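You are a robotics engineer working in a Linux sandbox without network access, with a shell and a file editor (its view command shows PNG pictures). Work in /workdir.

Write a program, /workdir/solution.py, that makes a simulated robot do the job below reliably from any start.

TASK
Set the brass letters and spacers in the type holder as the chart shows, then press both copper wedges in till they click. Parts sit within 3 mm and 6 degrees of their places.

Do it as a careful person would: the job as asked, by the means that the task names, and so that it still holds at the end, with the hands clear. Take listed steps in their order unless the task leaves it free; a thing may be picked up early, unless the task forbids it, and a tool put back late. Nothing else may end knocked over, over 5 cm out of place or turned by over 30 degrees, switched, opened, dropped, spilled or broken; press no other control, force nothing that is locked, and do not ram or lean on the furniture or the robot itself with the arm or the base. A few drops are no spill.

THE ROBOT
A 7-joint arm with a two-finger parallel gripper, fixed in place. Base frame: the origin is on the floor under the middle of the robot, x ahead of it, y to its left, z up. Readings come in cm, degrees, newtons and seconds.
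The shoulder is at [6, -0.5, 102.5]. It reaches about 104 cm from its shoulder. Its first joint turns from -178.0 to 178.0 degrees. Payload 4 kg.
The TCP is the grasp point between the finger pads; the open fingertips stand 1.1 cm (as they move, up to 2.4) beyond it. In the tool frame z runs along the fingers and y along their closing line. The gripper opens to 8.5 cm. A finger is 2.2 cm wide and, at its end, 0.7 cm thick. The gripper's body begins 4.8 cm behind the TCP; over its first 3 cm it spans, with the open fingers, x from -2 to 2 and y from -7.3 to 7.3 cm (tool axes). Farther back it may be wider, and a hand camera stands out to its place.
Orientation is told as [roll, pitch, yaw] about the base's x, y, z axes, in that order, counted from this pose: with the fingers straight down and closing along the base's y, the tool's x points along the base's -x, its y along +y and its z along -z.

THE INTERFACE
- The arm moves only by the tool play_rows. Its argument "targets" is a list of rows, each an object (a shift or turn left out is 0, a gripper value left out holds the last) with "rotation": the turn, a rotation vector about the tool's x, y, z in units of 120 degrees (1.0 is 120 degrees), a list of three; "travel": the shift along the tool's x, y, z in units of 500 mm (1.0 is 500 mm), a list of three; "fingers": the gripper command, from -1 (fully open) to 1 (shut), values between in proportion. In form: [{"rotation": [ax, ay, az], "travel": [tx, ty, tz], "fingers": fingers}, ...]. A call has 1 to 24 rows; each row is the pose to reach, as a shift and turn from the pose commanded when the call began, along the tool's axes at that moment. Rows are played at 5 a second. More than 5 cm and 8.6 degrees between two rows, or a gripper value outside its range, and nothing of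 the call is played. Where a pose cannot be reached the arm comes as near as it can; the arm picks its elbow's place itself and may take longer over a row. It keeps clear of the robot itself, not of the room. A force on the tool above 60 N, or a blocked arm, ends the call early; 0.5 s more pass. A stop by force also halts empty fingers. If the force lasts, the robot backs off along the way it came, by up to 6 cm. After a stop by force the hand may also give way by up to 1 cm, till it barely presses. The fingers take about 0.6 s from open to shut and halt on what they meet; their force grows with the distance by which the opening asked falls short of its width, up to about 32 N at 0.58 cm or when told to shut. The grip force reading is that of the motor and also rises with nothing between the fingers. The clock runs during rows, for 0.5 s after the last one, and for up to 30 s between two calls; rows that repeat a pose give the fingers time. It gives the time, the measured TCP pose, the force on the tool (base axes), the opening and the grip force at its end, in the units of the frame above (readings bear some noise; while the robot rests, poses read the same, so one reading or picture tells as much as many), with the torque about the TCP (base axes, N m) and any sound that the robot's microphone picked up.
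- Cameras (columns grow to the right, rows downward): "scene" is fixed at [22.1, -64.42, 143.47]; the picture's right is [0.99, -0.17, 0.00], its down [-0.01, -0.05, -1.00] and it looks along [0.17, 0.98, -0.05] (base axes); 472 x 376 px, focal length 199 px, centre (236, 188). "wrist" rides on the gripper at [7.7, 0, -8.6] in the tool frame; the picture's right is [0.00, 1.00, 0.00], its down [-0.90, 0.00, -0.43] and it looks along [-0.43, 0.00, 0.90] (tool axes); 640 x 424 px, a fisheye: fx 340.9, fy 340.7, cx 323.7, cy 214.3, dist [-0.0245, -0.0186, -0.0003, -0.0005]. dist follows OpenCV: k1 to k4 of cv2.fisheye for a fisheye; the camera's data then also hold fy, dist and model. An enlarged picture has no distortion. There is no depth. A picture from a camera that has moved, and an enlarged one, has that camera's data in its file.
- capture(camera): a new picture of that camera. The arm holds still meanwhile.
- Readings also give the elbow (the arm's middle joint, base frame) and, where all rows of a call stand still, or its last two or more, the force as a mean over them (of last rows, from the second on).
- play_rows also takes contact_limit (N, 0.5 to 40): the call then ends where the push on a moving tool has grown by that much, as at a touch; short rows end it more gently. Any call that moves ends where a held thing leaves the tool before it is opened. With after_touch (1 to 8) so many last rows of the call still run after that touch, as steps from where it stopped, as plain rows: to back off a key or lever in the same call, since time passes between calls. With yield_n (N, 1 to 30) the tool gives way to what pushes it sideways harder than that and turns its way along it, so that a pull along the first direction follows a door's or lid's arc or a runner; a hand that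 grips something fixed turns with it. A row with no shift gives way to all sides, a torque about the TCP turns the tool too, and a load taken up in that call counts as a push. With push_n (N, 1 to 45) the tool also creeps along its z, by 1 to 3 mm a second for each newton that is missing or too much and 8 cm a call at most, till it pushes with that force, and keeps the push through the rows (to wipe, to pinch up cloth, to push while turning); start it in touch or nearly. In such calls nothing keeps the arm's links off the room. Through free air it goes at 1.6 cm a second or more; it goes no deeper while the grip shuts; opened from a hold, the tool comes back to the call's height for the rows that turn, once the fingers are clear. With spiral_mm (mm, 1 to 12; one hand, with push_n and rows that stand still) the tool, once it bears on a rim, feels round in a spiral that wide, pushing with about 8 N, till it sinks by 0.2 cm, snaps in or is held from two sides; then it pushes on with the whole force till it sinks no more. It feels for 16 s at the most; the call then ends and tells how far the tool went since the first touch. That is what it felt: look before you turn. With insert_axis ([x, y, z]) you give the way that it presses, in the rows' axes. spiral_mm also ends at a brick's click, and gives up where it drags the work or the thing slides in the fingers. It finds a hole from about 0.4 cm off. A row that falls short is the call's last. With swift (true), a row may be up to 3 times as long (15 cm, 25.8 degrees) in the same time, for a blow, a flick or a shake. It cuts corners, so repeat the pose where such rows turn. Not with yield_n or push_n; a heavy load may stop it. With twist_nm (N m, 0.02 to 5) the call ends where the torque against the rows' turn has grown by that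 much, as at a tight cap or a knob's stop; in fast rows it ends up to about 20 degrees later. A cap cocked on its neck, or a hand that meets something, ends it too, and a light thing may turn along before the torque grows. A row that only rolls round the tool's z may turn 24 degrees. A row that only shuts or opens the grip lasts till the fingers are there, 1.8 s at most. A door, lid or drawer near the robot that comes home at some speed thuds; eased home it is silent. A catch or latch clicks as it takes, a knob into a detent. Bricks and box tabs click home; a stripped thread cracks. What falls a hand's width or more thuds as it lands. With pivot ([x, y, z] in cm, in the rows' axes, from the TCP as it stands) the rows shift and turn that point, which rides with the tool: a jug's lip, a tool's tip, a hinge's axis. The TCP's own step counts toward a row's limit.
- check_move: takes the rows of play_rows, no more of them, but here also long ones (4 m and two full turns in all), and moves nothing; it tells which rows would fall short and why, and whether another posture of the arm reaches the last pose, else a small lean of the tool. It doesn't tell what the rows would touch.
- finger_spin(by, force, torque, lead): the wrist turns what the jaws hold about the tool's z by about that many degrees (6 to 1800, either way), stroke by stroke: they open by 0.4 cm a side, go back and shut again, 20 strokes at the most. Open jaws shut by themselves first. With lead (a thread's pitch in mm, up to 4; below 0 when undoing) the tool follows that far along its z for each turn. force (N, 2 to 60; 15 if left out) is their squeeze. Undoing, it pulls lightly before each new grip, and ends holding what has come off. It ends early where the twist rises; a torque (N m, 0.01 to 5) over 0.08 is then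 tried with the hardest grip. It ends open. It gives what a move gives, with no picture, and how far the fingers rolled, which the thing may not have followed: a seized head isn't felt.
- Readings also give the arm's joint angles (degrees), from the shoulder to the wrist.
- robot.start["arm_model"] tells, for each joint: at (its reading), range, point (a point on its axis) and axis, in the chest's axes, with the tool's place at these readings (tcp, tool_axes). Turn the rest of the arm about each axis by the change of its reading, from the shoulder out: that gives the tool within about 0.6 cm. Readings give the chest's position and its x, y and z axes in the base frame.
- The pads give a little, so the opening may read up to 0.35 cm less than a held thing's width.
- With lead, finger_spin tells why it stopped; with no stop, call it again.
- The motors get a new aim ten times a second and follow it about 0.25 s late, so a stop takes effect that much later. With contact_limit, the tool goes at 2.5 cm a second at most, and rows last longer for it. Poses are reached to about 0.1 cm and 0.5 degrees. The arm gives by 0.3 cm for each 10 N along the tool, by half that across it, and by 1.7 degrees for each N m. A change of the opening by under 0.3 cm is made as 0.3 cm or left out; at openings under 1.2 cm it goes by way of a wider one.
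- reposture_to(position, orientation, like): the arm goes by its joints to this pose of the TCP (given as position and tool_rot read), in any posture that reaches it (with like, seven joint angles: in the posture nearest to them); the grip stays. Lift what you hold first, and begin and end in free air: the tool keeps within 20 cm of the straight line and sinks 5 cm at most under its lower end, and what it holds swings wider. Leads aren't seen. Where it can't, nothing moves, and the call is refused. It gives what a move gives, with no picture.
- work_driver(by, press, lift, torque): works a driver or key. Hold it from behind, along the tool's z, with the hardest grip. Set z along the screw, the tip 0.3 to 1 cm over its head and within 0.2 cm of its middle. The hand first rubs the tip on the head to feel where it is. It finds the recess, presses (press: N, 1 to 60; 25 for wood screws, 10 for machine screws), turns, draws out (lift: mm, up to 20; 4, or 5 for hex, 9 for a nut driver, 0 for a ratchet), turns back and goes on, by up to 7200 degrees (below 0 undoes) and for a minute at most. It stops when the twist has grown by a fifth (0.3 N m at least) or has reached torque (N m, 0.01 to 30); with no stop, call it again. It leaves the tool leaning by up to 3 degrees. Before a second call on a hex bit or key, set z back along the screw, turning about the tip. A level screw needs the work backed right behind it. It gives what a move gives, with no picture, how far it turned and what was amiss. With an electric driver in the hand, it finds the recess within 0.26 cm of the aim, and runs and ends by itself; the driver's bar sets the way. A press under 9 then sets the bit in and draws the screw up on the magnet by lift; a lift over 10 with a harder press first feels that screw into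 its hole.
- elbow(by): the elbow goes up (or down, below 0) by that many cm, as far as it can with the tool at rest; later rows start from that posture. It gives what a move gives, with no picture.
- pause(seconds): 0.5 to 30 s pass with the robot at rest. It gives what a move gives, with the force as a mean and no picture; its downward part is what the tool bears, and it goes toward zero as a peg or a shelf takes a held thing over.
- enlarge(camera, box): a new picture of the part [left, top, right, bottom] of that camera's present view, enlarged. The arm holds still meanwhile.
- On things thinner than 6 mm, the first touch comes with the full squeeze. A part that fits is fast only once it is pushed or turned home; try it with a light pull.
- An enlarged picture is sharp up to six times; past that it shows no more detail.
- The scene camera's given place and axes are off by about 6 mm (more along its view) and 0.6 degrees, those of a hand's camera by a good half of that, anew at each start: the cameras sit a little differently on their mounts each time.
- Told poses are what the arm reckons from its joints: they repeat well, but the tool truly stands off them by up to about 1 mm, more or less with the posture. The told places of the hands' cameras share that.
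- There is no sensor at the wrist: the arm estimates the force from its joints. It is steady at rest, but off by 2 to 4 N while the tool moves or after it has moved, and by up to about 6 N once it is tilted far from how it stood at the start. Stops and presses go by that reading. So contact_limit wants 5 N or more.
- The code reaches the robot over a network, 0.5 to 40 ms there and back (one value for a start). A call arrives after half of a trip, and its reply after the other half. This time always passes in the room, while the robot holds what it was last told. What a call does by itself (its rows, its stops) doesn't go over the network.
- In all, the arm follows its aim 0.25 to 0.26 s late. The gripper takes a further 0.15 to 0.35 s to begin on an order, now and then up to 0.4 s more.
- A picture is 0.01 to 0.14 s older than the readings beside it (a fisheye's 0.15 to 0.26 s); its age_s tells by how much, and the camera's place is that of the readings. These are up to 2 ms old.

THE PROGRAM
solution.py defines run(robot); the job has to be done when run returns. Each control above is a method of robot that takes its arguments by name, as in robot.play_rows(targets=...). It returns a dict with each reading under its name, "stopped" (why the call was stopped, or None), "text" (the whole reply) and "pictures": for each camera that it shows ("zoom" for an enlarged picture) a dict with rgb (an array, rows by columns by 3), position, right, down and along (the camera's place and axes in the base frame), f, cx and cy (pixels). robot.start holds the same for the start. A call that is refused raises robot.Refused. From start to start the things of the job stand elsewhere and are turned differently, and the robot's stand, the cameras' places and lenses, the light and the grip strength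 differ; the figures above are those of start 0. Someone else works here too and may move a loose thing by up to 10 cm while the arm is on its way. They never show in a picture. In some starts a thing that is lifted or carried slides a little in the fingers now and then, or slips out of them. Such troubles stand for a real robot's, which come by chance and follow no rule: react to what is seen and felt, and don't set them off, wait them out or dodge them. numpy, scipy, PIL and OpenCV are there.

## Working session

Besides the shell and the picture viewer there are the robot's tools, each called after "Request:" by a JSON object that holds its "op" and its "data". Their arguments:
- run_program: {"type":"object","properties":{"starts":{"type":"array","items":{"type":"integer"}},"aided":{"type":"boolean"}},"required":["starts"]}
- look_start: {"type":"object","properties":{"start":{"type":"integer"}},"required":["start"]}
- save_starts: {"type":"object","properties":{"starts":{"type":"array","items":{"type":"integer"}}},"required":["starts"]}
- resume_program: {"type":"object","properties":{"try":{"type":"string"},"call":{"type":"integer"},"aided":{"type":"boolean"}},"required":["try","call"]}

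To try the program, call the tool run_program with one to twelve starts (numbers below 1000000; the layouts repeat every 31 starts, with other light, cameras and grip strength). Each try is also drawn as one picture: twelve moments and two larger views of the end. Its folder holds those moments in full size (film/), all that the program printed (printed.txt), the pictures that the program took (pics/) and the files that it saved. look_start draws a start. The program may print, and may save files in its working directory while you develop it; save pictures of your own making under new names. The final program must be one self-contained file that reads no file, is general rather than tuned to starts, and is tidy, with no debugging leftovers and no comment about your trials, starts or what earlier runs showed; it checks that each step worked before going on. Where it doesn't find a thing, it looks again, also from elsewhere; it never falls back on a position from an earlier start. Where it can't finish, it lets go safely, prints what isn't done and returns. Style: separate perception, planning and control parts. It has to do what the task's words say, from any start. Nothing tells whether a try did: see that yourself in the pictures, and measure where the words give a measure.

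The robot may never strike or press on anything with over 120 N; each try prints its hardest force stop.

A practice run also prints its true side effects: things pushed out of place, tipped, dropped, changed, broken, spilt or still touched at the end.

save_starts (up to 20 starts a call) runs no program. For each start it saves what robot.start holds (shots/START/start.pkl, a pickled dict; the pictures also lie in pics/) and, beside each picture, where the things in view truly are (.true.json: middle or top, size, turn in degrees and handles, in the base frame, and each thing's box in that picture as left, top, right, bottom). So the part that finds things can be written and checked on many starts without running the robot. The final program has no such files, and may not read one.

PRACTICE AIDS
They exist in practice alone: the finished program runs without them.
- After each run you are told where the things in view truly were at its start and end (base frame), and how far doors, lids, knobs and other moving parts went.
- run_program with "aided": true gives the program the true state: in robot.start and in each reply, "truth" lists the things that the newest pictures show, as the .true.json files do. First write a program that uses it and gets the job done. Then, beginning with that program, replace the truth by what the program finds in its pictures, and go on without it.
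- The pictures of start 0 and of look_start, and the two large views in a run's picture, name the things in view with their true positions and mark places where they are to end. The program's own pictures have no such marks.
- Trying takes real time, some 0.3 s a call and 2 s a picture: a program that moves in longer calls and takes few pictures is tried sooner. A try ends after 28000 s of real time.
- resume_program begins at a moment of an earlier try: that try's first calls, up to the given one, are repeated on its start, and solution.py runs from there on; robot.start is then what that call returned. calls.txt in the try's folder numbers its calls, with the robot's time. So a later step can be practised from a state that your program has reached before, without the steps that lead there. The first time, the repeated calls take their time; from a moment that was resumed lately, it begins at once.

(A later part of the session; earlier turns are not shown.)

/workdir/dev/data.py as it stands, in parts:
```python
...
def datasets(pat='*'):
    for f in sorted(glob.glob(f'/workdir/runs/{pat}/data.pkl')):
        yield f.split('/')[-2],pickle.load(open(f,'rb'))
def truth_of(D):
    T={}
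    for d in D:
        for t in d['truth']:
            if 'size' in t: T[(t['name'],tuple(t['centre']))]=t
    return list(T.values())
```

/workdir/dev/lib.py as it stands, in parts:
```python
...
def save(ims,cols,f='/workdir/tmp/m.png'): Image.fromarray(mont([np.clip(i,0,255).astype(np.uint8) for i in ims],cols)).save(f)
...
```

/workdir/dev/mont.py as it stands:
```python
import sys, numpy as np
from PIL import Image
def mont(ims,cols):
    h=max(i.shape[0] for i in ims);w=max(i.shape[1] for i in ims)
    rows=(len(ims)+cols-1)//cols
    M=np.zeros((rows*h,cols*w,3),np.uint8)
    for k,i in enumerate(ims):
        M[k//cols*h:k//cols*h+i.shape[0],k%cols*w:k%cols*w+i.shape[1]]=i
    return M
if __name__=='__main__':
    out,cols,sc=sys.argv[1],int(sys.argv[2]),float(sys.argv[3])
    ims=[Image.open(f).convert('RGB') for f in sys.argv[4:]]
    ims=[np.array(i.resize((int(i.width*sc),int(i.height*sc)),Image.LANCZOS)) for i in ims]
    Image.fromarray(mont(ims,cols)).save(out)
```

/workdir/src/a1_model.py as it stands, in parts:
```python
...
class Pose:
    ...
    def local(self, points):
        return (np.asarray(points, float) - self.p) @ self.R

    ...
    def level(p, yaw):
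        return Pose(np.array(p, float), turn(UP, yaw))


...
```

```bash
cd /workdir && cat src/b1_view.py src/b2_find.py
```

```text
# ======================================================================================
# Perception
# ======================================================================================


class View:
    """A picture with its camera. The camera's axes are right, down and along."""

    def __init__(self, rgb, camera, f, centre, dist=None, screens=()):
        self.rgb, self.camera, self.dist = rgb, camera, dist
        self.f, self.centre = np.array(f, float), np.array(centre, float)
        self.screens = list(screens)

    @staticmethod
    def of_picture(picture, screens=()):
        axes = np.array([picture["right"], picture["down"], picture["along"]], float).T
        camera = Pose(np.array(picture["position"], float), Rotation.from_matrix(axes).as_matrix())
        dist = picture["dist"] if picture.get("model") == "fisheye" else None
        f = (picture["f"], picture.get("fy", picture["f"]))
        centre = (picture["cx"] - PIXEL_MIDDLE, picture["cy"] - PIXEL_MIDDLE)
        return View(np.asarray(picture["rgb"], np.float32), camera, f, centre, dist, screens)

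    def remounted(self, tool, error):
        """The same picture, with the camera moved on the tool by the mount's error."""
        step = np.concatenate([tool.R @ error[:3], tool.R @ error[3:]])
        return View(self.rgb, self.camera.nudged(step), self.f, self.centre, self.dist, self.screens)

    def _bend(self, angle):
        return angle * (1 + sum(k * angle ** (2 * n + 2) for n, k in enumerate(self.dist)))

    def project(self, points):
        q = self.camera.local(points)
        if self.dist is None:
            return q[..., :2] / np.maximum(q[..., 2:], 1e-3) * self.f + self.centre
        radius = np.linalg.norm(q[..., :2], axis=-1, keepdims=True) + 1e-9
        angle = np.minimum(np.arctan2(radius, q[..., 2:]), 1.35)
        return q[..., :2] / radius * self._bend(angle) * self.f + self.centre

    def rays(self, pixels):
        q = (np.asarray(pixels, float) - self.centre) / self.f
        if self.dist is not None:
            radius = np.linalg.norm(q, axis=-1, keepdims=True) + 1e-9
            angles = np.linspace(0, 1.35, 200)
            q = q / radius * np.tan(np.interp(radius, self._bend(angles), angles))
        return np.concatenate([q, np.ones_like(q[..., :1])], axis=-1) @ self.camera.R.T

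    def on_level(self, pixels, height):
        rays = self.rays(pixels)
        return self.camera.p + rays * (height - self.camera.p[2]) / np.minimum(rays[..., 2:], -1e-3)

    def scale(self, point):
        """Pixels for each cm at a point."""
        return self.f[0] / np.linalg.norm(point - self.camera.p)

    def shows(self, points, hidden_by=(), margin=2):
        pixels = self.project(points)
        inside = np.all((pixels > margin) & (pixels < np.array(self.rgb.shape[1::-1]) - 1 - margin), axis=-1)
        if self.dist is not None:
            inside &= np.linalg.norm((pixels - self.centre) / self.f, axis=-1) < FISHEYE_FIELD
        for box in [*self.screens, *hidden_by]:
            inside &= ~box.hides(self.camera.p, points)
        return inside

    def sample(self, points, image=None):
        """The picture's values at a two-dimensional array of points."""
        pixels = self.project(points).astype(np.float32)
        image = self.rgb if image is None else image
        return cv2.remap(image, pixels, None, cv2.INTER_LINEAR, borderMode=cv2.BORDER_REPLICATE)

    def smoothed_to(self, point, scale):
        excess = self.scale(point) / scale
        return cv2.GaussianBlur(self.rgb, (0, 0), 0.45 * excess) if excess > 1.3 else self.rgb

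    def rectify(self, frame, half, scale):
        """The frame's x-y plane as a picture (rows run along y), with the plane's points."""
        xs, ys = np.meshgrid(span(half[0], 1 / scale), span(half[1], 1 / scale))
        points = frame(np.stack([xs, ys, 0 * xs], axis=-1))
        return self.sample(points, self.smoothed_to(frame.p, scale)), points

    def crop(self, point, half, scale):
        """A view without distortion that is centred on a point, at so many pixels for each cm."""
        along = (point - self.camera.p) / np.linalg.norm(point - self.camera.p)
        right = np.cross(self.camera.R[:, 1], along)
        right /= np.linalg.norm(right)
        axes = np.array([right, np.cross(along, right), along]).T
        rgb, points = self.rectify(Pose(point, axes), (half, half), scale)
        f, middle = scale * np.linalg.norm(point - self.camera.p), (len(rgb) - 1) / 2
        return View(rgb, Pose(self.camera.p, axes), (f, f), (middle, middle), None, self.screens)

    @cached_property
    def tones(self):
        """Log brightness and two boosted log colour ratios: steps in them mark edges."""
        red, green, blue = cv2.split(np.log(cv2.GaussianBlur(self.rgb, (0, 0), 0.9) + 12))
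        return cv2.merge([(red + green + blue) / 3, 2.0 * (red - green), 1.2 * (green - blue)])

    @cached_property
    def edge_maps(self):
        """How much of an edge each pixel holds, for each of EDGE_BINS directions of its normal."""
        across = cv2.Sobel(self.tones, cv2.CV_32F, 1, 0, scale=1 / 8)
        down = cv2.Sobel(self.tones, cv2.CV_32F, 0, 1, scale=1 / 8)
        xx, yy, xy = (np.sum(a * b, axis=-1) for a, b in ((across, across), (down, down), (across, down)))
        size = np.sqrt(xx + yy)
        direction = 0.5 * np.arctan2(2 * xy, xx - yy)
        amount = size / (size + 0.04)
        return np.array([amount * np.cos(direction - k * np.pi / EDGE_BINS) ** 8 for k in range(EDGE_BINS)])


PIXEL_MIDDLE = 0.5
FISHEYE_FIELD = 0.97
EDGE_BINS = 16


def edge_pieces(view, outline, pose, hidden_by=()):
    """The outline's pieces in view: middles in the thing's frame, pixels, half spans and normals."""
    seen = outline.seen(pose.local(view.camera.p))
    middle, reach = outline.middle[seen], outline.reach[seen]
    pixels = view.project(pose(middle))
    spans = view.project(pose(middle + reach)) - pixels
    length = np.linalg.norm(spans, axis=1)
    keep = view.shows(pose(middle), hidden_by) & (length > 0.2 * np.linalg.norm(reach, axis=1) * view.scale(pose.p))
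    normals = spans[:, ::-1] * (1, -1) / (length[:, None] + 1e-9)
    return middle[keep], pixels[keep], spans[keep], normals[keep]


def search_outline(view, outline, poses, shifts, hidden_by=()):
    """Tries each pose with each shift; gives (score, pose) with the best shift of each pose."""
    found = []
    for pose in poses:
        middle, _, spans, normals = edge_pieces(view, outline, pose, hidden_by)
        if len(middle) < 4:
            continue
        bins = np.round(np.arctan2(normals[:, 1], normals[:, 0]) / np.pi * EDGE_BINS).astype(int) % EDGE_BINS
        pixels = np.round(view.project(pose(middle)[None] + shifts[:, None])).astype(int)
        pixels = np.clip(pixels, 0, np.array(view.rgb.shape[1::-1]) - 1)
        weights = np.linalg.norm(spans, axis=1)
        scores = view.edge_maps[bins[None], pixels[..., 1], pixels[..., 0]] @ weights / weights.sum()
        best = int(np.argmax(scores))
        found.append((float(scores[best]), pose.shifted(shifts[best])))
    return sorted(found, key=lambda entry: -entry[0])


@dataclass
class EdgeMatches:
    """Points of an outline, where the picture has their edges, and how much each counts."""
    points: np.ndarray
    pixels: np.ndarray
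    normals: np.ndarray
    lengths: np.ndarray
    strengths: np.ndarray

    @property
    def weights(self):
        return self.strengths / (self.strengths + 0.015) * self.lengths / self.lengths.max()

    def misses(self, view, pose):
        return np.sum((view.project(pose(self.points)) - self.pixels) * self.normals, axis=1)


def match_edges(view, outline, pose, reach, hidden_by=()):
    """Seeks each piece's edge up to so many pixels to both sides of it."""
    middle, pixels, spans, normals = edge_pieces(view, outline, pose, hidden_by)
    if len(middle) < 4:
        return None
    steps = span(np.ceil(reach) + 2, 1.0)
    taps = np.linspace(-0.75, 0.75, 5)
    at = pixels[:, None, None] + spans[:, None, None] * taps[:, None, None] + normals[:, None, None] * steps[:, None]
    values = cv2.remap(view.tones, at.reshape(-1, len(steps), 2).astype(np.float32), None, cv2.INTER_LINEAR,
                       borderMode=cv2.BORDER_REPLICATE).reshape(len(middle), len(taps), len(steps), 3).mean(axis=1)
    slope = np.linalg.norm(values[:, 2:] - values[:, :-2], axis=-1) / 2
    before, here, after = slope[:, :-2], slope[:, 1:-1], slope[:, 2:]
    offsets = steps[2:-2]
    merit = np.sqrt(here) * ((here >= before) & (here > after)) * np.exp(-(offsets / reach) ** 2)
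    rows, best = np.arange(len(middle)), np.argmax(merit, axis=1)
    before, here, after = before[rows, best], here[rows, best], after[rows, best]
    shift = offsets[best] + np.clip((after - before) / (2 * (2 * here - before - after) + 1e-9), -0.5, 0.5)
    return EdgeMatches(middle, pixels + normals * shift[:, None], normals, np.linalg.norm(spans, axis=1),
                       here * (merit[rows, best] > 0))


def fit_outline(view, outline, pose, freedom, reach, hidden_by=(), axes=np.eye(3), tolerance=0.03):
    """Moves an outline onto the picture's edges.

    freedom: how far the pose may be off, as three shifts and three turns along the given axes.
    Gives the pose and the share of the outline that lies on edges, within the tolerance.
    """
    scale = view.scale(pose.p)
    basis = np.kron(np.eye(2), axes) * np.concatenate([freedom[:3], np.radians(freedom[3:])])
    tolerance = max(tolerance * scale, 0.9)
    amounts, fitted = np.zeros(6), pose
    for width in np.geomspace(max(reach * scale, 2.5 * tolerance), 2.5 * tolerance, 4):
        matches = match_edges(view, outline, fitted, width, hidden_by)
        if matches is None:
            return pose, 0.0
        slopes = np.array([matches.misses(view, pose.nudged(basis @ (amounts + 1e-3 * unit))) for unit in np.eye(6)])
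        slopes = (slopes - matches.misses(view, fitted)).T / 1e-3
        for softness in (0.6, 0.35, 0.2):
            misses = matches.misses(view, fitted)
            weights = matches.weights / (1 + (misses / (softness * width)) ** 2) ** 2 / tolerance ** 2
            weighted = slopes.T * weights
            amounts = amounts - np.linalg.solve(weighted @ slopes + np.eye(6), weighted @ misses + amounts)
            fitted = pose.nudged(basis @ amounts)
    agreement = np.exp(-(matches.misses(view, fitted) / (1.5 * tolerance)) ** 2)
    return fitted, float(matches.weights @ agreement / (matches.lengths.sum() / matches.lengths.max()))


def ramp(values, low, high):
    return np.clip((values - low) / (high - low), 0, 1)


def peaks(image, radius, least):
    """Rows and columns of an image's local maxima, the highest first."""
    disc = cv2.getStructuringElement(cv2.MORPH_ELLIPSE, (2 * radius + 1,) * 2)
    rows, columns = np.nonzero((image >= cv2.dilate(image, disc)) & (image > least))
    found = []
    for at in sorted(zip(rows, columns), key=lambda at: -image[at]):
        if all(np.hypot(at[0] - other[0], at[1] - other[1]) > radius for other in found):
            found.append(at)
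    return found


class Palette:
    """Tells materials by colour. The bench's wood serves as the white balance."""
    WOOD = np.array([0.26, 0.33])

    def __init__(self, view):
        self.cast = np.zeros(2)
        _, red, yellow = self.channels(view.rgb[::4, ::4])
        wooden = (red > 0.1) & (red < 0.42) & (yellow > 0.18) & (yellow < 0.55)
        if wooden.any():
            self.cast = np.array([np.median(red[wooden]), np.median(yellow[wooden])]) - self.WOOD

    def channels(self, rgb):
        """Log brightness, redness (log red to green) and yellowness (log green to blue)."""
        red, green, blue = np.moveaxis(np.log(np.asarray(rgb, np.float32) + 4), -1, 0)
        return (red + green) / 2, red - green - float(self.cast[0]), green - blue - float(self.cast[1])

    def grey(self, rgb):
        _, red, yellow = self.channels(rgb)
        return ramp(yellow, 0.22, 0.12) * ramp(np.abs(red - 0.02), 0.2, 0.12)

    def brass(self, rgb):
        _, red, yellow = self.channels(rgb)
        return ramp(yellow, 0.5, 0.7) * ramp(red - 0.45 * yellow, 0.25, 0.1)

    def copper(self, rgb):
        _, red, yellow = self.channels(rgb)
        return ramp(yellow, 0.35, 0.5) * ramp(red - 0.45 * yellow, 0.22, 0.35)

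    def felt(self, rgb):
        _, red, yellow = self.channels(rgb)
        return ramp(red, -0.02, -0.1) * ramp(yellow, 0.05, 0.15)

    def brown(self, rgb):
        return ramp(self.channels(rgb)[1], 0.32, 0.42)

    def metals(self, rgb):
        return {"brass": self.brass(rgb), "copper": self.copper(rgb), "steel": self.grey(rgb)}


def ground_under(view, height, half):
    """A level frame in the middle of what a view shows, not farther out than half the patch that is wanted."""
    offset = view.on_level(view.centre, height) - view.camera.p
    offset[:2] *= min(1.0, half / 2 / (np.hypot(*offset[:2]) + 1e-9))
    return Pose.level(view.camera.p + offset, 0)


def fit_holder(view, holder, play, twist, hidden_by=(), rise=0.05):
    """Finds the holder within so many cm and degrees of a guess. Gives its pose and the fit's quality."""
    coarse = view.crop(holder.p, 9 + play, 12)
    guesses = [Pose(holder.p, turn(UP, angle) @ holder.R) for angle in span(twist, 1.0)]
    found = search_outline(coarse, HOLDER_OUTLINE, guesses, grid(span(play, 0.1), span(play, 0.1)), hidden_by)
    if not found:
        return holder, 0.0
    return fit_outline(view, HOLDER_OUTLINE, found[0][1], np.array([0.3, 0.3, rise, 0, 0, 2]), 0.2, hidden_by)


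def find_holder(view, palette, height, rise):
    """The holder in a wide view: a grey slab on a coloured ground, with a brown handle at one end."""
    scale, best = 2, []
    rgb, points = view.rectify(ground_under(view, height, 40), (40, 40), scale)
    grey = np.where(view.shows(points), palette.grey(rgb), 0.4).astype(np.float32)
    cells = grid(span(11, 1 / scale), span(11, 1 / scale)).reshape(22 * scale + 1, -1, 3).transpose(1, 0, 2)
    for yaw in range(0, 180, 6):
        outside = (np.abs(Pose.level((0, 0, 0), yaw).local(cells)[..., :2]) - HOLDER_HALF).max(axis=-1)
        slab, ring = outside < -0.3, (outside > 1.2) & (outside < 3)
        response = cv2.filter2D(grey, -1, (slab / slab.sum() - ring / ring.sum()).astype(np.float32))
        at = np.unravel_index(np.argmax(response), response.shape)
        best.append((response[at], Pose.level(points[at], yaw)))
    contrast, holder = max(best, key=lambda entry: entry[0])
    if contrast < 0.35:
        return None
    holder, quality = fit_holder(view, holder, 1.5, 6, rise=rise)
    ends = [Pose(holder.p, turn(UP, angle) @ holder.R) for angle in (0, 180)]
    grips = [end(grid(np.linspace(9.5, HANDLE_END - 1, 9), (-0.3, 0, 0.3), (-0.5,)))[None] for end in ends]
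    brown = [np.mean(palette.brown(view.sample(grip)) * view.shows(grip)) for grip in grips]
    return ends[int(np.argmax(brown))] if quality > 0.4 and abs(brown[0] - brown[1]) > 0.35 else None


def calibrate_mount(shots, holder, height_known):
    """The wrist camera's mount error and the holder's pose, from (view, tool) pairs that show the holder."""
    error = np.zeros(6)
    for play in (2.0, 0.4):
        seen = []
        for view, tool in shots:
            mounted = view.remounted(tool, error)
            fitted, quality = fit_holder(mounted, holder, play, 3, rise=1.0)
            if quality > 0.5:
                seen.append((view, tool, match_edges(mounted, HOLDER_OUTLINE, fitted, 3)))
        if len(seen) < 4:
            return None

        def moved(x):
            return holder.nudged(np.array([x[6], x[7], 0.0 if height_known else x[8], 0, 0, x[9]]))

        def misses(x):
            found = [matches.misses(view.remounted(tool, x[:6]), moved(x)) * np.sqrt(matches.weights)
                     for view, tool, matches in seen]
            return np.concatenate([*found, x[:3] / 0.4, x[3:6] / 0.01, x[8:9]])

        solved = least_squares(misses, np.concatenate([error, np.zeros(4)]), loss="soft_l1", f_scale=0.5, x_scale="jac")
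        error, holder = solved.x[:6], moved(solved.x)
    return (error, holder) if np.median(np.abs(solved.fun)) < 1.0 else None


def fit_chart(view, chart):
    leaning = Pose(chart.p, turn(UP, chart.yaw) @ turn(EX, CHART_LEAN))
    return fit_outline(view, CHART_OUTLINE, leaning, np.array([1.0, 1.0, 1.0, 0.1, 0.1, 4]), 1.0, tolerance=0.06)


def find_chart(view, palette):
    """The chart in a wide view: the dark grey drawing that encloses the most yellow."""
    light = palette.channels(view.rgb)[0]
    grey, yellow = palette.grey(view.rgb) > 0.5, palette.brass(view.rgb) > 0.5
    drawings = []
    for level in np.arange(4.4, 5.2, 0.15):
        dark = cv2.morphologyEx((grey & (light < level)).astype(np.uint8), cv2.MORPH_OPEN, np.ones((5, 5), np.uint8))
        for contour in cv2.findContours(dark, cv2.RETR_EXTERNAL, cv2.CHAIN_APPROX_NONE)[0]:
            inside = cv2.fillPoly(np.zeros_like(dark), [contour], 1) > 0
            if inside.sum() > 1500 and yellow[inside].mean() > 0.05:
                drawings.append(contour[:, 0])
    ring = grid((-1, 1), (-1, 1))[[0, 1, 3, 2]] * (*HOLDER_HALF * CHART_SCALE, 0)
    found = []
    for contour in drawings:
        rays = view.rays(contour) @ view.camera.R
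        corners = cv2.approxPolyN((1000 * rays[:, :2] / rays[:, 2:]).astype(np.float32), 4)[0].astype(float) / 1000
        for order in [np.roll(way, shift, axis=0) for way in (corners, corners[::-1]) for shift in range(4)]:
            _, rotation, place = cv2.solvePnP(ring, order, np.eye(3), None, flags=cv2.SOLVEPNP_SQPNP)
            chart = view.camera @ Pose(place.ravel(), cv2.Rodrigues(rotation)[0])
            if angle_between(chart.R[2], turn(EX, CHART_LEAN)[2]) < 12:
                found.append(fit_chart(view, chart))
    chart, quality = max(found, key=lambda entry: entry[1], default=(None, 0.0))
    return chart if quality > 0.45 else None


GLYPH_SCALE = 16


def ink(rgb):
    """High where a picture of brass or yellow paper bears a dark stroke."""
    smooth = np.asarray(rgb, np.float32)
    return smooth[..., 2] - (smooth[..., 0] + smooth[..., 1]) / 2


def match_glyphs(view, frame, play, kinds, size=1.0):
    """For each kind (score, kind, place): where its glyph fits best near the frame's origin, in the x-y plane."""
    rgb, points = view.rectify(frame, (np.array([1.1, 0.9]) + play) * size, GLYPH_SCALE / size)
    image, found = ink(rgb), []
    for kind in kinds:
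        glyph = kind.glyph(GLYPH_SCALE)
        _, score, _, (column, row) = cv2.minMaxLoc(cv2.matchTemplate(image, glyph, cv2.TM_CCOEFF_NORMED))
        found.append((score, kind, points[row + glyph.shape[0] // 2, column + glyph.shape[1] // 2]))
    return sorted(found, key=lambda entry: -entry[0])


def read_chart(view, chart, palette):
    """The slots of both rows, each from the holder's closed end toward the handle, or None if unclear."""
    rows = []
    for y in CHANNEL_LINES:
        def metal_at(x):
            patch = chart(grid(x + span(0.3, 0.1), y + span(0.8, 0.1)) * CHART_SCALE)[None]
            shares = {metal: share.mean() for metal, share in palette.metals(view.sample(patch)).items()}
            shares["steel"] *= palette.channels(view.sample(patch))[0].mean() > ground + 0.25
            shares["brass"] *= 2
            return max(shares, key=shares.get) if max(shares.values()) > 0.5 else None

        ground = palette.channels(view.sample(chart(grid(span(4, 0.5)) * CHART_SCALE)[None]))[0].mean()
        slots, drawn, end = [], -CHANNEL_HALF[0], -CHANNEL_HALF[0]
        while end < CHANNEL_HALF[0] - 1 and (metal := metal_at(drawn + 0.7)):
            kind = KINDS_OF[metal][0]
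            if metal == "brass":
                frames = [Pose(chart(np.array([drawn + kind.width / 2, y, 0]) * CHART_SCALE), chart.R) for kind in LETTERS]
                matches = [match_glyphs(view, frame, (0.15 - 1.1 + kind.width / 2, 0.15), [kind], CHART_SCALE)[0]
                           for frame, kind in zip(frames, LETTERS)]
                score, kind, place = max(matches, key=lambda entry: entry[0])
                if score < 0.6:
                    return None
                drawn = chart.local(place)[0] / CHART_SCALE - kind.width / 2
            slots.append(Slot(kind, end + kind.width / 2, y))
            drawn, end = drawn + kind.width, end + kind.width
        if not slots or slots[-1].kind is not WEDGE or abs(end - CHANNEL_HALF[0]) > 0.4:
            return None
        rows.append(slots)
    return rows
```

```bash
cd /workdir && cat src/b3_parts.py dev/lib.py dev/data.py dev/base1.py
```

```text
def find_trays(views, palette, frame, half, floor):
    """Poses of the felt-lined trays on the patch of bench around a level frame."""
    scale, felt, weight = 3, 0.0, 1e-6
    for view in views:
        rgb, points = view.rectify(Pose.level((*frame.p[:2], floor + TRAY_FLOOR), frame.yaw), half, scale)
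        sight = view.camera.p - points
        steep = view.shows(points) * (sight[..., 2] / np.linalg.norm(sight, axis=-1)) ** 6
        felt, weight = felt + steep * palette.felt(rgb), weight + steep
    felt = cv2.morphologyEx((felt / weight > 0.5).astype(np.uint8), cv2.MORPH_OPEN, np.ones((5, 5), np.uint8))
    trays = []
    for contour in cv2.findContours(felt, cv2.RETR_EXTERNAL, cv2.CHAIN_APPROX_NONE)[0]:
        edge = points[contour[:, 0, 1], contour[:, 0, 0], :2].astype(np.float32)
        middle, sides, yaw = cv2.minAreaRect(edge)
        if np.all(np.abs(np.sort(sides)[::-1] / 2 - TRAY_HALF + TRAY_RIM_WIDTH) < 1.2):
            trays.append(Pose.level((*middle, floor), yaw + 90 * (sides[0] < sides[1])))
    return trays


@dataclass(eq=False)
class Spot:
    """Something on the bench with the colour of one of the metals; part is set once it has been examined."""
    place: np.ndarray
    metal: str
    strength: float
    part: Part = None
    looks: int = 0


def find_spots(view, palette, frame, half, hidden_by, slab):
    """Blobs of a part's size that stand out from their surroundings in the colour of a metal.

    slab is the holder's body: its grey is no sign of steel, but something much lighter on it is.
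    """
    scale = 5
    rgb, points = view.rectify(frame, half, scale)
    shown = view.shows(points, hidden_by)
    here = np.array(palette.channels(cv2.GaussianBlur(rgb, (0, 0), 0.7)))
    light, red, yellow = here - np.array(palette.channels(cv2.medianBlur(rgb.astype(np.uint8), 6 * scale + 1)))
    pale = ramp(here[2], 0.28, 0.18) * ramp(np.abs(here[1] - 0.04), 0.24, 0.16)
    on_slab = Box(slab.pose, slab.half + 0.6).hides(view.camera.p, points - 2 * UP)
    slab_light = np.median(here[0][on_slab & shown]) if np.any(on_slab & shown) else np.inf
    greyer = ramp(yellow, -0.05, -0.15) * ramp(light, -0.9, -0.5)
    standing_out = {
        "brass": palette.brass(rgb) * ramp(yellow, 0.15, 0.3),
        "copper": palette.copper(rgb) * ramp(red, 0.15, 0.3),
        "steel": pale * np.where(on_slab, ramp(here[0] - slab_light, 0.3, 0.45), np.maximum(greyer, ramp(light, 0.3, 0.5))),
    }
    radius = np.linalg.norm(grid(span(3.2, 1 / scale), span(3.2, 1 / scale)), axis=1).reshape(33, 33)
    core, ring = np.exp(-(radius / 0.7) ** 2 / 2), (radius > 2.2) & (radius < 3.2)
    kernel = core / core.sum() - 1.3 * ring / ring.sum()
    blobs = np.array([cv2.filter2D((share * shown).astype(np.float32), -1, kernel) for share in standing_out.values()])
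    strongest = blobs.max(axis=0)
    return [Spot(points[at], list(standing_out)[int(np.argmax(blobs[:, at[0], at[1]]))], float(strongest[at]))
            for at in peaks(strongest, 2 * scale, 0.2)]


LEVEL_FREEDOM = np.array([0.15, 0.15, 0.03, 0.5, 0.5, 3])


def face_share(view, palette, part):
    """How much of the part's upper face, as posed, has the colour of its metal."""
    axis = int(np.argmax(np.abs(part.pose.R[2])))
    points = grid(*[np.linspace(-0.85, 0.85, 7)] * 3) * part.kind.half
    points[:, axis] = part.kind.half[axis] * np.sign(part.pose.R[2, axis])
    points = part.pose(points)[None]
    shown = view.shows(points)
    return float(np.sum(palette.metals(view.sample(points))[part.kind.metal] * shown) / max(shown.sum(), 1))


def fit_part(view, part, hidden_by=(), freedom=LEVEL_FREEDOM):
    pose, quality = fit_outline(view, part.kind.outline, part.pose, freedom, 0.15, hidden_by)
    return Part(part.kind, pose), quality


def find_letter(view, place, floor, play, kinds=LETTERS, yaws=range(0, 360, 6)):
    """The upright letter whose glyph fits best near a place, with the score of that fit."""
    view = view.crop(np.array([place[0], place[1], floor + 2]), 2.2 + 1.5 * play, 1.5 * GLYPH_SCALE)
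    face = floor + LETTERS[0].height + GLYPH_RISE

    def best_of(place, yaws, play, kinds):
        return max(((*match_glyphs(view, Pose.level((*place[:2], face), yaw), np.full(2, play), kinds)[0], yaw)
                    for yaw in yaws), key=lambda entry: entry[0])

    _, kind, place, yaw = best_of(place, yaws, play, kinds)
    score, kind, place, yaw = best_of(place, yaw + span(4, 1), 0.15, kinds)
    return Part.resting(kind, turn(UP, yaw), place, floor), score


def find_block(view, palette, place, floor, play, kinds, rests, hidden_by=()):
    """The block whose edges fit best near a place, among some kinds and ways of resting."""
    coarse = view.crop(np.array([place[0], place[1], floor + 1]), 2.2 + play, 18)
    shifts, tried = grid(span(play, 0.07), span(play, 0.07)), []
    for kind, rest in itertools.product(kinds, rests):
        poses = [Part.resting(kind, turn(UP, yaw) @ rest, place, floor).pose for yaw in range(0, 180, 5)]
        found = search_outline(coarse, kind.outline, poses, shifts, hidden_by)
        across = [entry for entry in found if abs(wrap(level_heading(entry[1]) - level_heading(found[0][1]), 180)) > 45]
        tried += [(score, Part(kind, pose)) for score, pose in found[:1] + across[:1]]
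    fits = []
    for _, part in sorted(tried, key=lambda entry: -entry[0])[:6]:
        for way in (part, part.reversed()) if part.lying else (part,):
            fitted, quality = fit_part(view, way, hidden_by)
            fits.append((fitted, quality * ramp(face_share(view, palette, fitted), 0.2, 0.6)))
    return sorted(fits, key=lambda entry: -entry[1])
import sys,glob,pickle; sys.path.insert(0,'/workdir/dev')
from data import *
import numpy as np; np.set_printoptions(suppress=True,precision=3,linewidth=160)
exec(''.join(open(f).read() for f in sorted(glob.glob('/workdir/src/*.py'))))
R0=np.diag([-1.,1,-1])
def tool_of(d): return Pose(np.array(d['position']),Rotation.from_euler('xyz',d['tool_rot'],degrees=True).as_matrix()@R0)
ERRS=pickle.load(open('/workdir/tmp/errs_free.pkl','rb'))
ZOFF={'010_start37':.2,'010_start35':-.18,'010_start42':-.1}
def view_of(name,d,cal=True):
    t=tool_of(d); v=View.of_picture(d['pic'],finger_screens(t,d['width']))
    return v.remounted(t,ERRS[name]) if cal else v
def true_holder(D):
    h=[t for t in truth_of(D) if t['name']=='type holder'][0]
    H=Pose.level(h['centre'],h['yaw']); return Pose(H([-4.25,0,1]),H.R)
def save(ims,cols,f='/workdir/tmp/m.png'): Image.fromarray(mont([np.clip(i,0,255).astype(np.uint8) for i in ims],cols)).save(f)
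def draw(img,view,outline,pose,col=(0,255,0),hidden=()):
    m,px,sp,n=edge_pieces(view,outline,pose,hidden)
    for p,s in zip(px,sp): cv2.line(img,tuple(((p-s*.6)*16).astype(int)),tuple(((p+s*.6)*16).astype(int)),col,1,cv2.LINE_AA,4)
import pickle,glob,sys
sys.path.insert(0,'/workdir/dev')
from mont import mont
from PIL import Image
def datasets(pat='*'):
    for f in sorted(glob.glob(f'/workdir/runs/{pat}/data.pkl')):
        yield f.split('/')[-2],pickle.load(open(f,'rb'))
def truth_of(D):
    T={}
    for d in D:
        for t in d['truth']:
            if 'size' in t: T[(t['name'],tuple(t['centre']))]=t
    return list(T.values())
import numpy as np, pickle, json
from scipy.spatial.transform import Rotation as Rot
R0=np.diag([-1.,1,-1])
def rpy(r,p,y): return Rot.from_euler('xyz',[r,p,y],degrees=True).as_matrix()@R0
def ori(yaw,tilt=0.):
    return Rot.from_euler('z',yaw,degrees=True).as_matrix()@R0@Rot.from_euler('y',tilt,degrees=True).as_matrix()
def wrap(a): return (a+180)%360-180
SH=np.array([6,0,102.5])
def posture(p,R):
    z=R[:,2]; w=p-30.95*z-SH; d=np.linalg.norm(w); a,b=42.07,31.43
    e=w/d; up=np.array([0,0,1.])-e*e[2]; up/=np.linalg.norm(up)
    dd=min(d,a+b-1e-3); x=(a*a-b*b+dd*dd)/(2*dd); el=e*x+up*np.sqrt(max(a*a-x*x,0)); f=e*dd-el; f/=np.linalg.norm(f)
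    return d,np.degrees(np.arccos(f@z)),np.degrees(np.arctan2(f@R[:,1],f@R[:,0]))
class Arm:
    def __init__(s,robot):
        s.r=robot; s.last=robot.start; s.sync(); s.g=-1
    def sync(s):
        s.p=np.array(s.last['position'],float); s.R=rpy(*s.last['tool_rot'])
    def play(s,poses,**kw):
        rows=[]
        for p,R,g in poses:
            rows.append(dict(travel=(s.R.T@(p-s.p)/50).tolist(),rotation=(Rot.from_matrix(s.R.T@R).as_rotvec(degrees=True)/120).tolist(),fingers=float(g)))
        s.last=r=s.r.play_rows(targets=rows,**kw)
        s.g=poses[-1][2]
        extra=[l for l in r['text'].split('\n') if l.split(':')[0] not in ('time','position','tool_rot','force','ft_torque','width','finger_force','joint angles','elbow','chest position','chest axes',"joints allow a turn about the tool's z of")]
        if extra and 'mean force' not in extra[0]: print('  !',[e[:150] for e in extra])
        if 'out of reach' in r['text']: r['stopped']='short'
        if r['stopped']: s.sync()
        else: s.p,s.R=poses[-1][0].copy(),poses[-1][1].copy()
        return s.last
    def run(s,ps,**kw):
        for i in range(0,len(ps),24):
            r=s.play(ps[i:i+24],**kw)
            if r['stopped']: break
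        return r
    def move(s,p=None,R=None,g=None,step=3.,astep=8.,hold=0,**kw):
        p=s.p.copy() if p is None else np.array(p,float); R=s.R if R is None else R; g=s.g if g is None else g
        rv=Rot.from_matrix(s.R.T@R).as_rotvec()
        n=int(max(1,np.ceil(np.linalg.norm(p-s.p)/step),np.ceil(np.degrees(np.linalg.norm(rv))/astep)))
        ps=[(s.p+(p-s.p)*k/n,s.R@Rot.from_rotvec(rv*k/n).as_matrix(),g) for k in range(1,n+1)]
        return s.run(ps+[ps[-1]]*hold,**kw)
    def go(s,p,R,g=None):
        p=np.array(p,float); g=s.g if g is None else g
        swing=Rot.align_vectors([R[:,2]],[s.R[:,2]])[0]
        T=(swing.as_matrix()@s.R).T@R; tw=np.degrees(np.arctan2(T[1,0],T[0,0]))
        q=s.last['joint angles'][6]; q0=q+wrap(posture(s.p,s.R)[2]-q); want=q0-posture(p,R)[2]
        tw=want+wrap(tw-want); rv=swing.as_rotvec()
        n=int(max(1,np.ceil(np.linalg.norm(p-s.p)/3.5),np.ceil(np.hypot(np.degrees(np.linalg.norm(rv)),tw)/8.2)))
        return s.run([(s.p+(p-s.p)*k/n,Rot.from_rotvec(rv*k/n).as_matrix()@s.R@Rot.from_euler('z',tw*k/n,degrees=True).as_matrix(),g) for k in range(1,n+1)])
    def grip(s,w,hold=3): return s.move(g=1-w/8.5*2,hold=hold)
    def show(s,tag=''):
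        r=s.last; print(tag,'t',r['time'],'pos',r['position'],'err',(np.array(r['position'])-s.p).round(2),'F',r['force'],'w',r['width'],r['finger_force'],'q467',[r['joint angles'][i] for i in (3,5,6)],np.round(posture(s.p,s.R)))
def uv(u,v,z): return np.array([(u+v)/2**.5,(v-u)/2**.5,z])
CAM=np.array([7.7,0,-8.6]); AL=np.array([-0.4322,0,0.9018])
def look(a,target,dist,R):
    a.go(np.array(target)-R@AL*dist-R@CAM,R)
```

```bash
cd /workdir && cat dev/exp_row.py dev/exp_wedge.py dev/exp_touch.py dev/collect.py; ls runs; ls runs/010_start31 | head -30; ls tmp | head -80
```

```text
import pickle
def run(robot):
    a=Arm(robot); D=[]; T={}
    def note(r):
        for t in r['truth']:
            if 'size' in t:
                for k in [k for k in T if k[0]==t['name'] and np.linalg.norm(np.array(k[1])-t['centre'])<1.5]: del T[k]
                T[(t['name'],tuple(t['centre']))]=t
    def snap(tag,box=None):
        a.move(hold=1)
        r=robot.capture(camera='wrist') if box is None else robot.enlarge(camera='wrist',box=[int(b) for b in box])
        p=list(r['pictures'].values())[0]
        D.append(dict(tag=tag,pic=dict(p),position=a.last['position'],tool_rot=a.last['tool_rot'],truth=r['truth'],width=a.last['width'])); note(r); return r
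    def polar(az,r,z): return np.array([6+r*np.cos(np.radians(az)),r*np.sin(np.radians(az)),z])
    R=ori(-130,45)
    r=robot.reposture_to(position=polar(50,42,116).tolist(),orientation=Rot.from_matrix(R@R0).as_euler('xyz',degrees=True).tolist(),like=[50,10,0,90,0,50,0])
    print(r['text']); a.last=r; a.sync()
    snap('overview')
    for u,v in [(22,50),(-8,50),(-38,50)]:
        a.go(uv(u,v,112),ori(-135,28)); snap('survey')
    h=[t for t in T.values() if t['name']=='type holder'][0]
    hy=h['yaw']; hx=np.array([np.cos(np.radians(hy)),np.sin(np.radians(hy)),0]); hyv=np.cross([0,0,1],hx)
    hc=np.array(h['centre'])-4.25*hx; hc[2]=89.5
    W={'spacer':1.4,'letter e block':1.35,'letter d block':1.5,'letter a block':1.95,'letter m block':2.12,'copper wedge':1.6}
    def settle(p,R,n=2):
        p=np.array(p)
        for i in range(n):
            a.move(p=a.p+(p-np.array(a.last['position']))*0.9,hold=1)
    def az(p): return np.degrees(np.arctan2(p[1],p[0]-6))
    def nearest(name):
        c=[t for t in T.values() if t['name']==name and np.linalg.norm(np.array(t['centre'])-hc)>6.5]
        return min(c,key=lambda t:np.hypot(t['centre'][0]-6,t['centre'][1])*(-1 if 'wedge' in name else 1))
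    def drop(t):
        T.pop((t['name'],tuple(t['centre'])),None)
    x=-5.715
    for name in ['spacer','letter e block','letter d block','letter a block','letter m block','spacer','copper wedge']:
        w=W[name]
        for k in range(3):
            t=nearest(name); c=np.array(t['centre']); drop(t)
            a.go([a.p[0],a.p[1],100],a.R); a.go([c[0],c[1],100],ori(az(c)-180),g=0.2); snap(('pre',name))
            t=nearest(name)
            if np.linalg.norm(np.array(t['centre'])-c)<0.3: break
        c=np.array(t['centre']); foot=t['foot_top_z'][0]; py=t['yaw']
        if t['tilt']:
            d=np.array([np.cos(np.radians(py)),np.sin(np.radians(py)),0])
            R=ori(py+180,57); tip=c-0.3*d; tip[2]=foot+1.15
            a.go(tip-R[:,2]*2.4+[0,0,5],R); a.move(p=tip-R[:,2]*2.4,step=1); a.grip(0); a.move(p=a.p+[0,0,6]); snap(('held',name),[244,165,404,325])
            drop(t)
            c=np.array([34.,25.,0]); y=az(c)-90; R=ori(y,-33); tip=np.array([c[0],c[1],foot+1.3])
            a.go(tip-R[:,2]*2.4+[0,0,5],R); a.move(p=tip-R[:,2]*2.4+[0,0,.5]); a.move(p=a.p-[0,0,1],step=.1,contact_limit=6); a.grip(3.2); a.move(p=a.p+[0,0,6])
            a.go([c[0],c[1],100],ori(az(c)-180)); snap(('pre',name))
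            t=[t for t in T.values() if t['name']==name and np.linalg.norm(np.array(t['centre'])-c)<3][0]; print(t)
            c=np.array(t['centre']); py=t['yaw']
        side=0 if abs(wrap(180+py-az(c)))<100 else 180
        d=np.array([np.cos(np.radians(py)),np.sin(np.radians(py)),0]); off=1.2-w/2
        R=ori(py+side); g=c+off*d; g[2]=foot+1.2+2.4
        a.go(g+[0,0,4],R); snap(('pregrasp',name),[244,145,404,305]); a.move(p=g,step=1); settle(g,R,1); a.grip(0); print(name,'side',side,'w',a.last['width']); a.move(p=a.p+[0,0,6]); drop(t)
        gap=0.7 if name!='copper wedge' else 0.06
        g=hc+hx*(x+gap+w/2+off)-hyv*2.1525+[0,0,3.6]; R=ori(hy+side)
        a.go(g+[0,0,5],R); a.move(p=g+[0,0,1.8]); settle(g+[0,0,1.8],R); snap(('hover',name),[164,75,484,395]); snap(('hoverz',name),[244,165,404,325])
        r=a.move(p=a.p-[0,0,1.7],step=.1,contact_limit=10); a.show('down')
        if name!='copper wedge':
            a.move(p=a.p-hx*(gap+0.2),step=.1,hold=1); a.show('slid'); snap(('slid',name),[244,165,404,325])
        a.grip(3.0); a.show('open'); a.move(p=a.p+[0,0,4],step=1)
        r=snap(('after',name),[164,55,484,375])
        for t in r['truth']:
            if t.get('size',[9])[0]<3 and np.linalg.norm(np.array(t['centre'])-hc)<6.5: e=np.array(t['centre'])-hc; print('   ',t['name'],round(e@hx,2),round(e@hyv,2),t['foot_top_z'],t['yaw'],t['tilt'])
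        x+=w
    a.grip(0); snap('shut',[164,55,484,375])
    g=hc+hx*(x-0.8+0.06+0.4)-hyv*2.1525+[0,0,2.0+2.4+0.8]
    a.move(p=g); r=a.move(p=a.p-[0,0,1.2],step=.1,contact_limit=6); a.show('touch')
    for f in (8,12,16,20,25,30,40,45):
        r=a.move(hold=5,push_n=f); a.sync(); print(f,[l for l in r['text'].split('\n') if not l.startswith(('chest','elbow','joint','ft_','width','finger','tool_rot'))],r.keys() if f==8 else '')
    a.move(p=a.p+[0,0,6]); a.grip(8.5); r=snap('end',[164,55,484,375])
    [print(t) for t in r['truth'] if 'wedge' in t['name']]
    pickle.dump(D,open('data2.pkl','wb'))
import pickle
def run(robot):
    robot.start=robot.pause(seconds=0.5)
    a=Arm(robot); D=[]
    def snap(tag,box=None):
        a.move(hold=1)
        r=robot.capture(camera='wrist') if box is None else robot.enlarge(camera='wrist',box=[int(b) for b in box])
        p=list(r['pictures'].values())[0]
        D.append(dict(tag=tag,pic=dict(p),position=a.last['position'],tool_rot=a.last['tool_rot'],truth=r['truth'],width=a.last['width']))
        for t in r['truth']:
            if t.get('size',[9])[0]<3 and np.linalg.norm(np.array(t['centre'])-hc)<6.5 and tag in('after','end'): e=np.array(t['centre'])-hc; print('   ',t['name'],round(e@hx,2),round(e@hyv,2),t['foot_top_z'],t['yaw'],t['tilt'])
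        return r
    hy=-45; hx=np.array([np.cos(np.radians(hy)),np.sin(np.radians(hy)),0]); hyv=np.cross([0,0,1],hx)
    hc=np.array([37.3,34.1,89.5])-4.25*hx
    def settle(p,R,n=2):
        p=np.array(p); a.move(hold=1)
        for i in range(n):
            a.move(p=a.p+(p-np.array(a.last['position']))*0.9,hold=1)
    a.move(p=a.p+[0,0,12]); print(a.last['joint angles'])
    r=robot.reposture_to(position=[34,25,108],orientation=[0,0,-49],like=[42,10,0,100,0,70,90]); a.last=r; a.sync(); print(r['joint angles'],r['time'])
    c=np.array([34.0,24.7,89.5]); py=131-180; w=1.6; x=4.0
    d=np.array([np.cos(np.radians(py)),np.sin(np.radians(py)),0]); off=1.2-w/2
    R=ori(py); g=c+off*d; g[2]=88.5+1.2+2.4
    a.go(g+[0,0,4],R,g=0.2); snap('pregrasp',[244,145,404,305]); a.move(p=g,step=1); settle(g,R,1); a.grip(0); a.move(p=a.p+[0,0,6])
    g=hc+hx*(4.85+off)-hyv*2.19+[0,0,3.6]; R=ori(hy)
    a.go(g+[0,0,5],R); a.move(p=g+[0,0,2.4]); settle(g+[0,0,2.4],R); snap('hover',[164,75,484,395]); snap('hoverz',[244,165,404,325])
    r=a.move(p=a.p-[0,0,2.3],step=.1,contact_limit=8); a.show('down'); print(r['text'])
    a.grip(3.0); a.move(p=a.p+[0,0,4],step=1); snap('after',[224,95,424,295])
    a.grip(0); snap('shut',[164,55,484,375])
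    g=hc+hx*(4.85+0.4)-hyv*2.17+[0,0,2.0+2.4+1.2]
    a.move(p=g); r=a.move(p=a.p-[0,0,1.6],step=.1,contact_limit=6); a.show('touch')
    for f in (8,12,16,20,25,30,40,45):
        r=a.move(hold=5,push_n=f); a.sync(); print(f,[l for l in r['text'].split('\n') if not l.startswith(('chest','elbow','joint','ft_','width','finger','tool_rot'))],list(r.keys()) if f==8 or 'click' in r['text'] else '')
    a.move(p=a.p+[0,0,5]); a.grip(4); r=snap('end',[224,95,424,295])
    pickle.dump(D,open('data2.pkl','wb'))
def run(robot):
    a=Arm(robot)
    def polar(az,r,z): return np.array([6+r*np.cos(np.radians(az)),r*np.sin(np.radians(az)),z])
    R=ori(-130,45)
    r=robot.reposture_to(position=polar(50,42,116).tolist(),orientation=Rot.from_matrix(R@R0).as_euler('xyz',degrees=True).tolist(),like=[50,10,0,90,0,50,0])
    a.last=r; a.sync(); print(r['joint angles'])
    h=[t for t in robot.capture(camera='wrist')['truth'] if t['name']=='type holder'][0]
    hy=h['yaw']; hx=np.array([np.cos(np.radians(hy)),np.sin(np.radians(hy)),0]); hc=np.array(h['centre'])-4.25*hx; hc[2]=90.5
    a.go(hc+[0,0,8],ori(hy+90 if hy>-60 else hy-90) if 0 else ori(hy-90))
    out=[]
    for w in (0,1.8,3.0,5.0):
        a.grip(w); a.move(p=hc+[0,0,3.2]); a.move(p=a.p-[0,0,2],step=.1,contact_limit=6); r=a.move(hold=3,push_n=8); a.sync(); out.append((r['width'],round(r['position'][2]-90.5,2))); a.move(p=hc+[0,0,5])
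    print(out)
    a.grip(3); a.move(p=hc+[0,0,14])
    def show(t): print(t,a.last['joint angles'],np.round(posture(a.p,a.R)))
    for az,r_,rel,tilt in [(50,48,-90,57),(50,48,-90,-33),(50,48,180,0),(50,48,90,57),(50,48,90,-33),(50,48,180,0),(100,76,180,35),(50,48,90,35),(50,48,180,0),(5,70,150,35),(50,48,-90,35),(50,48,180,0)]:
        a.go(polar(az,r_,104),ori(az+rel,tilt)); show((az,r_,rel,tilt))
    r=robot.elbow(by=30); print(r['text']); a.last=r; a.sync()
    print(robot.check_move(targets=[dict(travel=[0,0,-.1]),dict(travel=[-1.5,0,-.1])]))
    print(robot.check_move(targets=[dict(travel=[0,0,-.1])]))
import pickle
def run(robot):
    a=Arm(robot); D=[]
    def snap(tag,box=None):
        a.move(hold=1)
        r=robot.capture(camera='wrist') if box is None else robot.enlarge(camera='wrist',box=[int(b) for b in box])
        p=list(r['pictures'].values())[0]
        D.append(dict(tag=tag,pic=dict(p),position=a.last['position'],tool_rot=a.last['tool_rot'],truth=r['truth'],width=a.last['width'])); note(r); return p
    T={}
    def note(r):
        for t in r['truth']:
            if 'size' in t: T[(t['name'],tuple(t['centre']))]=t
    def polar(az,r,z): return np.array([6+r*np.cos(np.radians(az)),r*np.sin(np.radians(az)),z])
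    a.go(polar(50,42,116),ori(-130,45)); snap('overview')
    for u,v in [(32,54),(12,54),(-8,54),(-28,56),(-44,54)]:
        a.go(uv(u,v,112),ori(-135,28)); p=snap('survey')
        for t in D[-1]['truth']:
            if 'box' in t and t.get('size',[9])[0]<3 and abs((t['centre'][0]-t['centre'][1])/2**.5-u)<6:
                b=t['box']; x,y=(b[0]+b[2])/2,(b[1]+b[3])/2
                if 53<x<587 and 53<y<370: snap(('far',t['name'],t['centre']),[x-53,y-53,x+53,y+53])
    ch=[t for t in T.values() if t['name']=='setting chart']; h=[t for t in T.values() if t['name']=='type holder'][0]
    if ch:
        look(a,np.array(ch[0]['centre'])+uv(-8,0,0),36,ori(-135,50)); snap('chart',[184,75,464,355])
    y=np.radians(h['yaw']); c=np.array(h['centre'])+[-4.25*np.cos(y),-4.25*np.sin(y),1]
    a.go([c[0]*.8,c[1]*.8,110],ori(-135))
    for yaw,tilt,d in [(-30,0,22),(-130,0,22),(-130,30,26),(-220,0,22),(-280,0,22)]:
        look(a,c,d,ori(yaw,tilt)); snap('holder',[164,55,484,375])
    things=sorted([t for t in T.values() if ('block' in t['name'] or 'spacer' in t['name'] or 'wedge' in t['name'])],key=lambda t:t['centre'][0]-t['centre'][1])
    for k,t in enumerate(things):
        c=np.array(t['centre']); d=c[:2]-[6,0]
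        if k%2 and t['tilt']==0: continue
        az=np.degrees(np.arctan2(d[1],d[0])); far=np.linalg.norm(d)>62
        y=az-180+((t['yaw']-(az-180))+45)%90-45
        a.go([a.p[0]*.9,a.p[1]*.9,104],a.R)
        look(a,c,20,ori(y if not far else az-180,(25 if t['tilt'] else 0) if not far else 38))
        snap(('near',t['name'],t['centre']),[270,161,376,267])
    pickle.dump(D,open('data.pkl','wb'))
002_start1
003_start1
004_start1
005_start0
006_start0
007_start0
008_start1
009_start33
009_start34
009_start36
009_start38
010_start31
010_start32
010_start35
010_start37
010_start39
010_start40
010_start41
010_start42
011_start37
012_start37
013_start37
014_start37
015_start33
015_start37
015_start41
calls.txt
data.pkl
film
film.png
pics
printed.txt
solution.py
H1.npy
dims_free.py
err1.npy
errs.pkl
errs_free.pkl
glyph.pkl
m.png
m2.png
ov.png
sc.png
t.py
wr.png
```

View /workdir/start0/pics/000_scene.png

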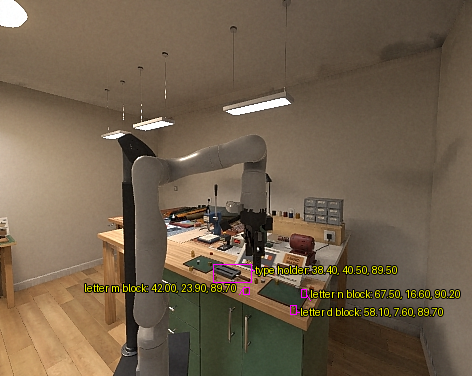

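```bash
cd /workdir && cat > tmp/t.py <<'E'
exec(open('/workdir/dev/lib.py').read())
ims=[]
for name,D in datasets('010_start3[157]'):
    ims.append(D[0]['pic']['rgb'])
    ims.append([d for d in D if d['tag']=='survey'][2]['pic']['rgb'])
save(ims,2)
for name,D in datasets():
    T=truth_of(D)
    ch=[t for t in T if t['name']=='setting chart'][0]
    B=Pose.level(ch['centre'],-45)
    print(name,'chart',ch['centre'],ch['yaw'],[ (t['name'][:6],round(t['yaw'])) for t in T if t['name']=='type holder'])
    print('   ',' '.join(f"{t['name'].replace('letter ','').replace(' block','').replace('copper ','')[:2]}({B.local(t['centre'])[0]:.0f},{B.local(t['centre'])[1]:.0f}{'L' if t['tilt'] else ''}|r{np.hypot(t['centre'][0]-6,t['centre'][1]):.0f})" for t in T if t['size'][0]<3))
print(set(t['name'] for t in T))
E
python3 tmp/t.py
```

```text
009_start33 chart [66.7, 42.7, 94.1] -45.0 [('type h', -45)]
    sp(-30,-20|r56) d(-24,-5|r69) n(9,-19|r58) a(-52,-9|r75) h(3,-24|r52) sp(5,-16|r60) sp(19,-16|r65) e(-50,-21|r65) d(27,-3|r81) a(-35,-21|r57) m(-25,-23|r52) sp(-9,-9|r64) we(-14,-26L|r47) we(9,-27L|r51) o(-31,-16|r60) l(10,-11|r66)
009_start34 chart [59.7, 49.8, 94.1] -45.0 [('type h', -44)]
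    sp(-45,-27|r63) d(-25,-4|r73) n(17,-26|r51) a(-33,-1|r78) h(8,-20|r54) sp(-1,-25|r49) sp(16,-15|r62) e(-5,-23|r50) d(27,-1|r78) a(-9,-25|r49) m(-39,-25|r60) sp(16,-21|r56) we(-25,-23L|r55) we(6,-27L|r47) l(10,-12|r63) o(-34,-15|r66)
009_start36 chart [59.7, 49.8, 94.1] -45.0 [('type h', -45)]
    sp(-22,-10|r66) d(-17,-25|r50) n(-0,-25|r48) a(-31,-27|r54) h(0,-10|r63) sp(-5,-24|r49) sp(23,-10|r68) e(-35,-5|r76) d(-9,-9|r64) a(-23,-1|r75) m(-48,-17|r72) sp(14,-14|r62) we(-55,-17L|r77) we(11,-20L|r55) l(10,-12|r63) o(-31,-16|r64)
009_start38 chart [56.1, 39.2, 94.1] -45.0 [('type h', -93)]
    sp(-45,-3|r71) d(-48,-18|r61) n(2,-14|r50) a(-27,-27|r41) h(23,-5|r66) sp(22,-15|r56) sp(12,-27|r41) e(-53,-25|r60) d(4,-22|r43) a(2,-9|r55) m(-33,-4|r65) sp(29,-14|r61) we(-28,-2L|r64) we(27,-4L|r68) o(-31,-16|r53)Traceback (most recent call last):
  File "/workdir/tmp/t.py", line 9, in <module>
    ch=[t for t in T if t['name']=='setting chart'][0]
       ~~~~~~~~~~~~~~~~~~~~~~~~~~~~~~~~~~~~~~~~~~~~^^^
IndexError: list index out of range
```

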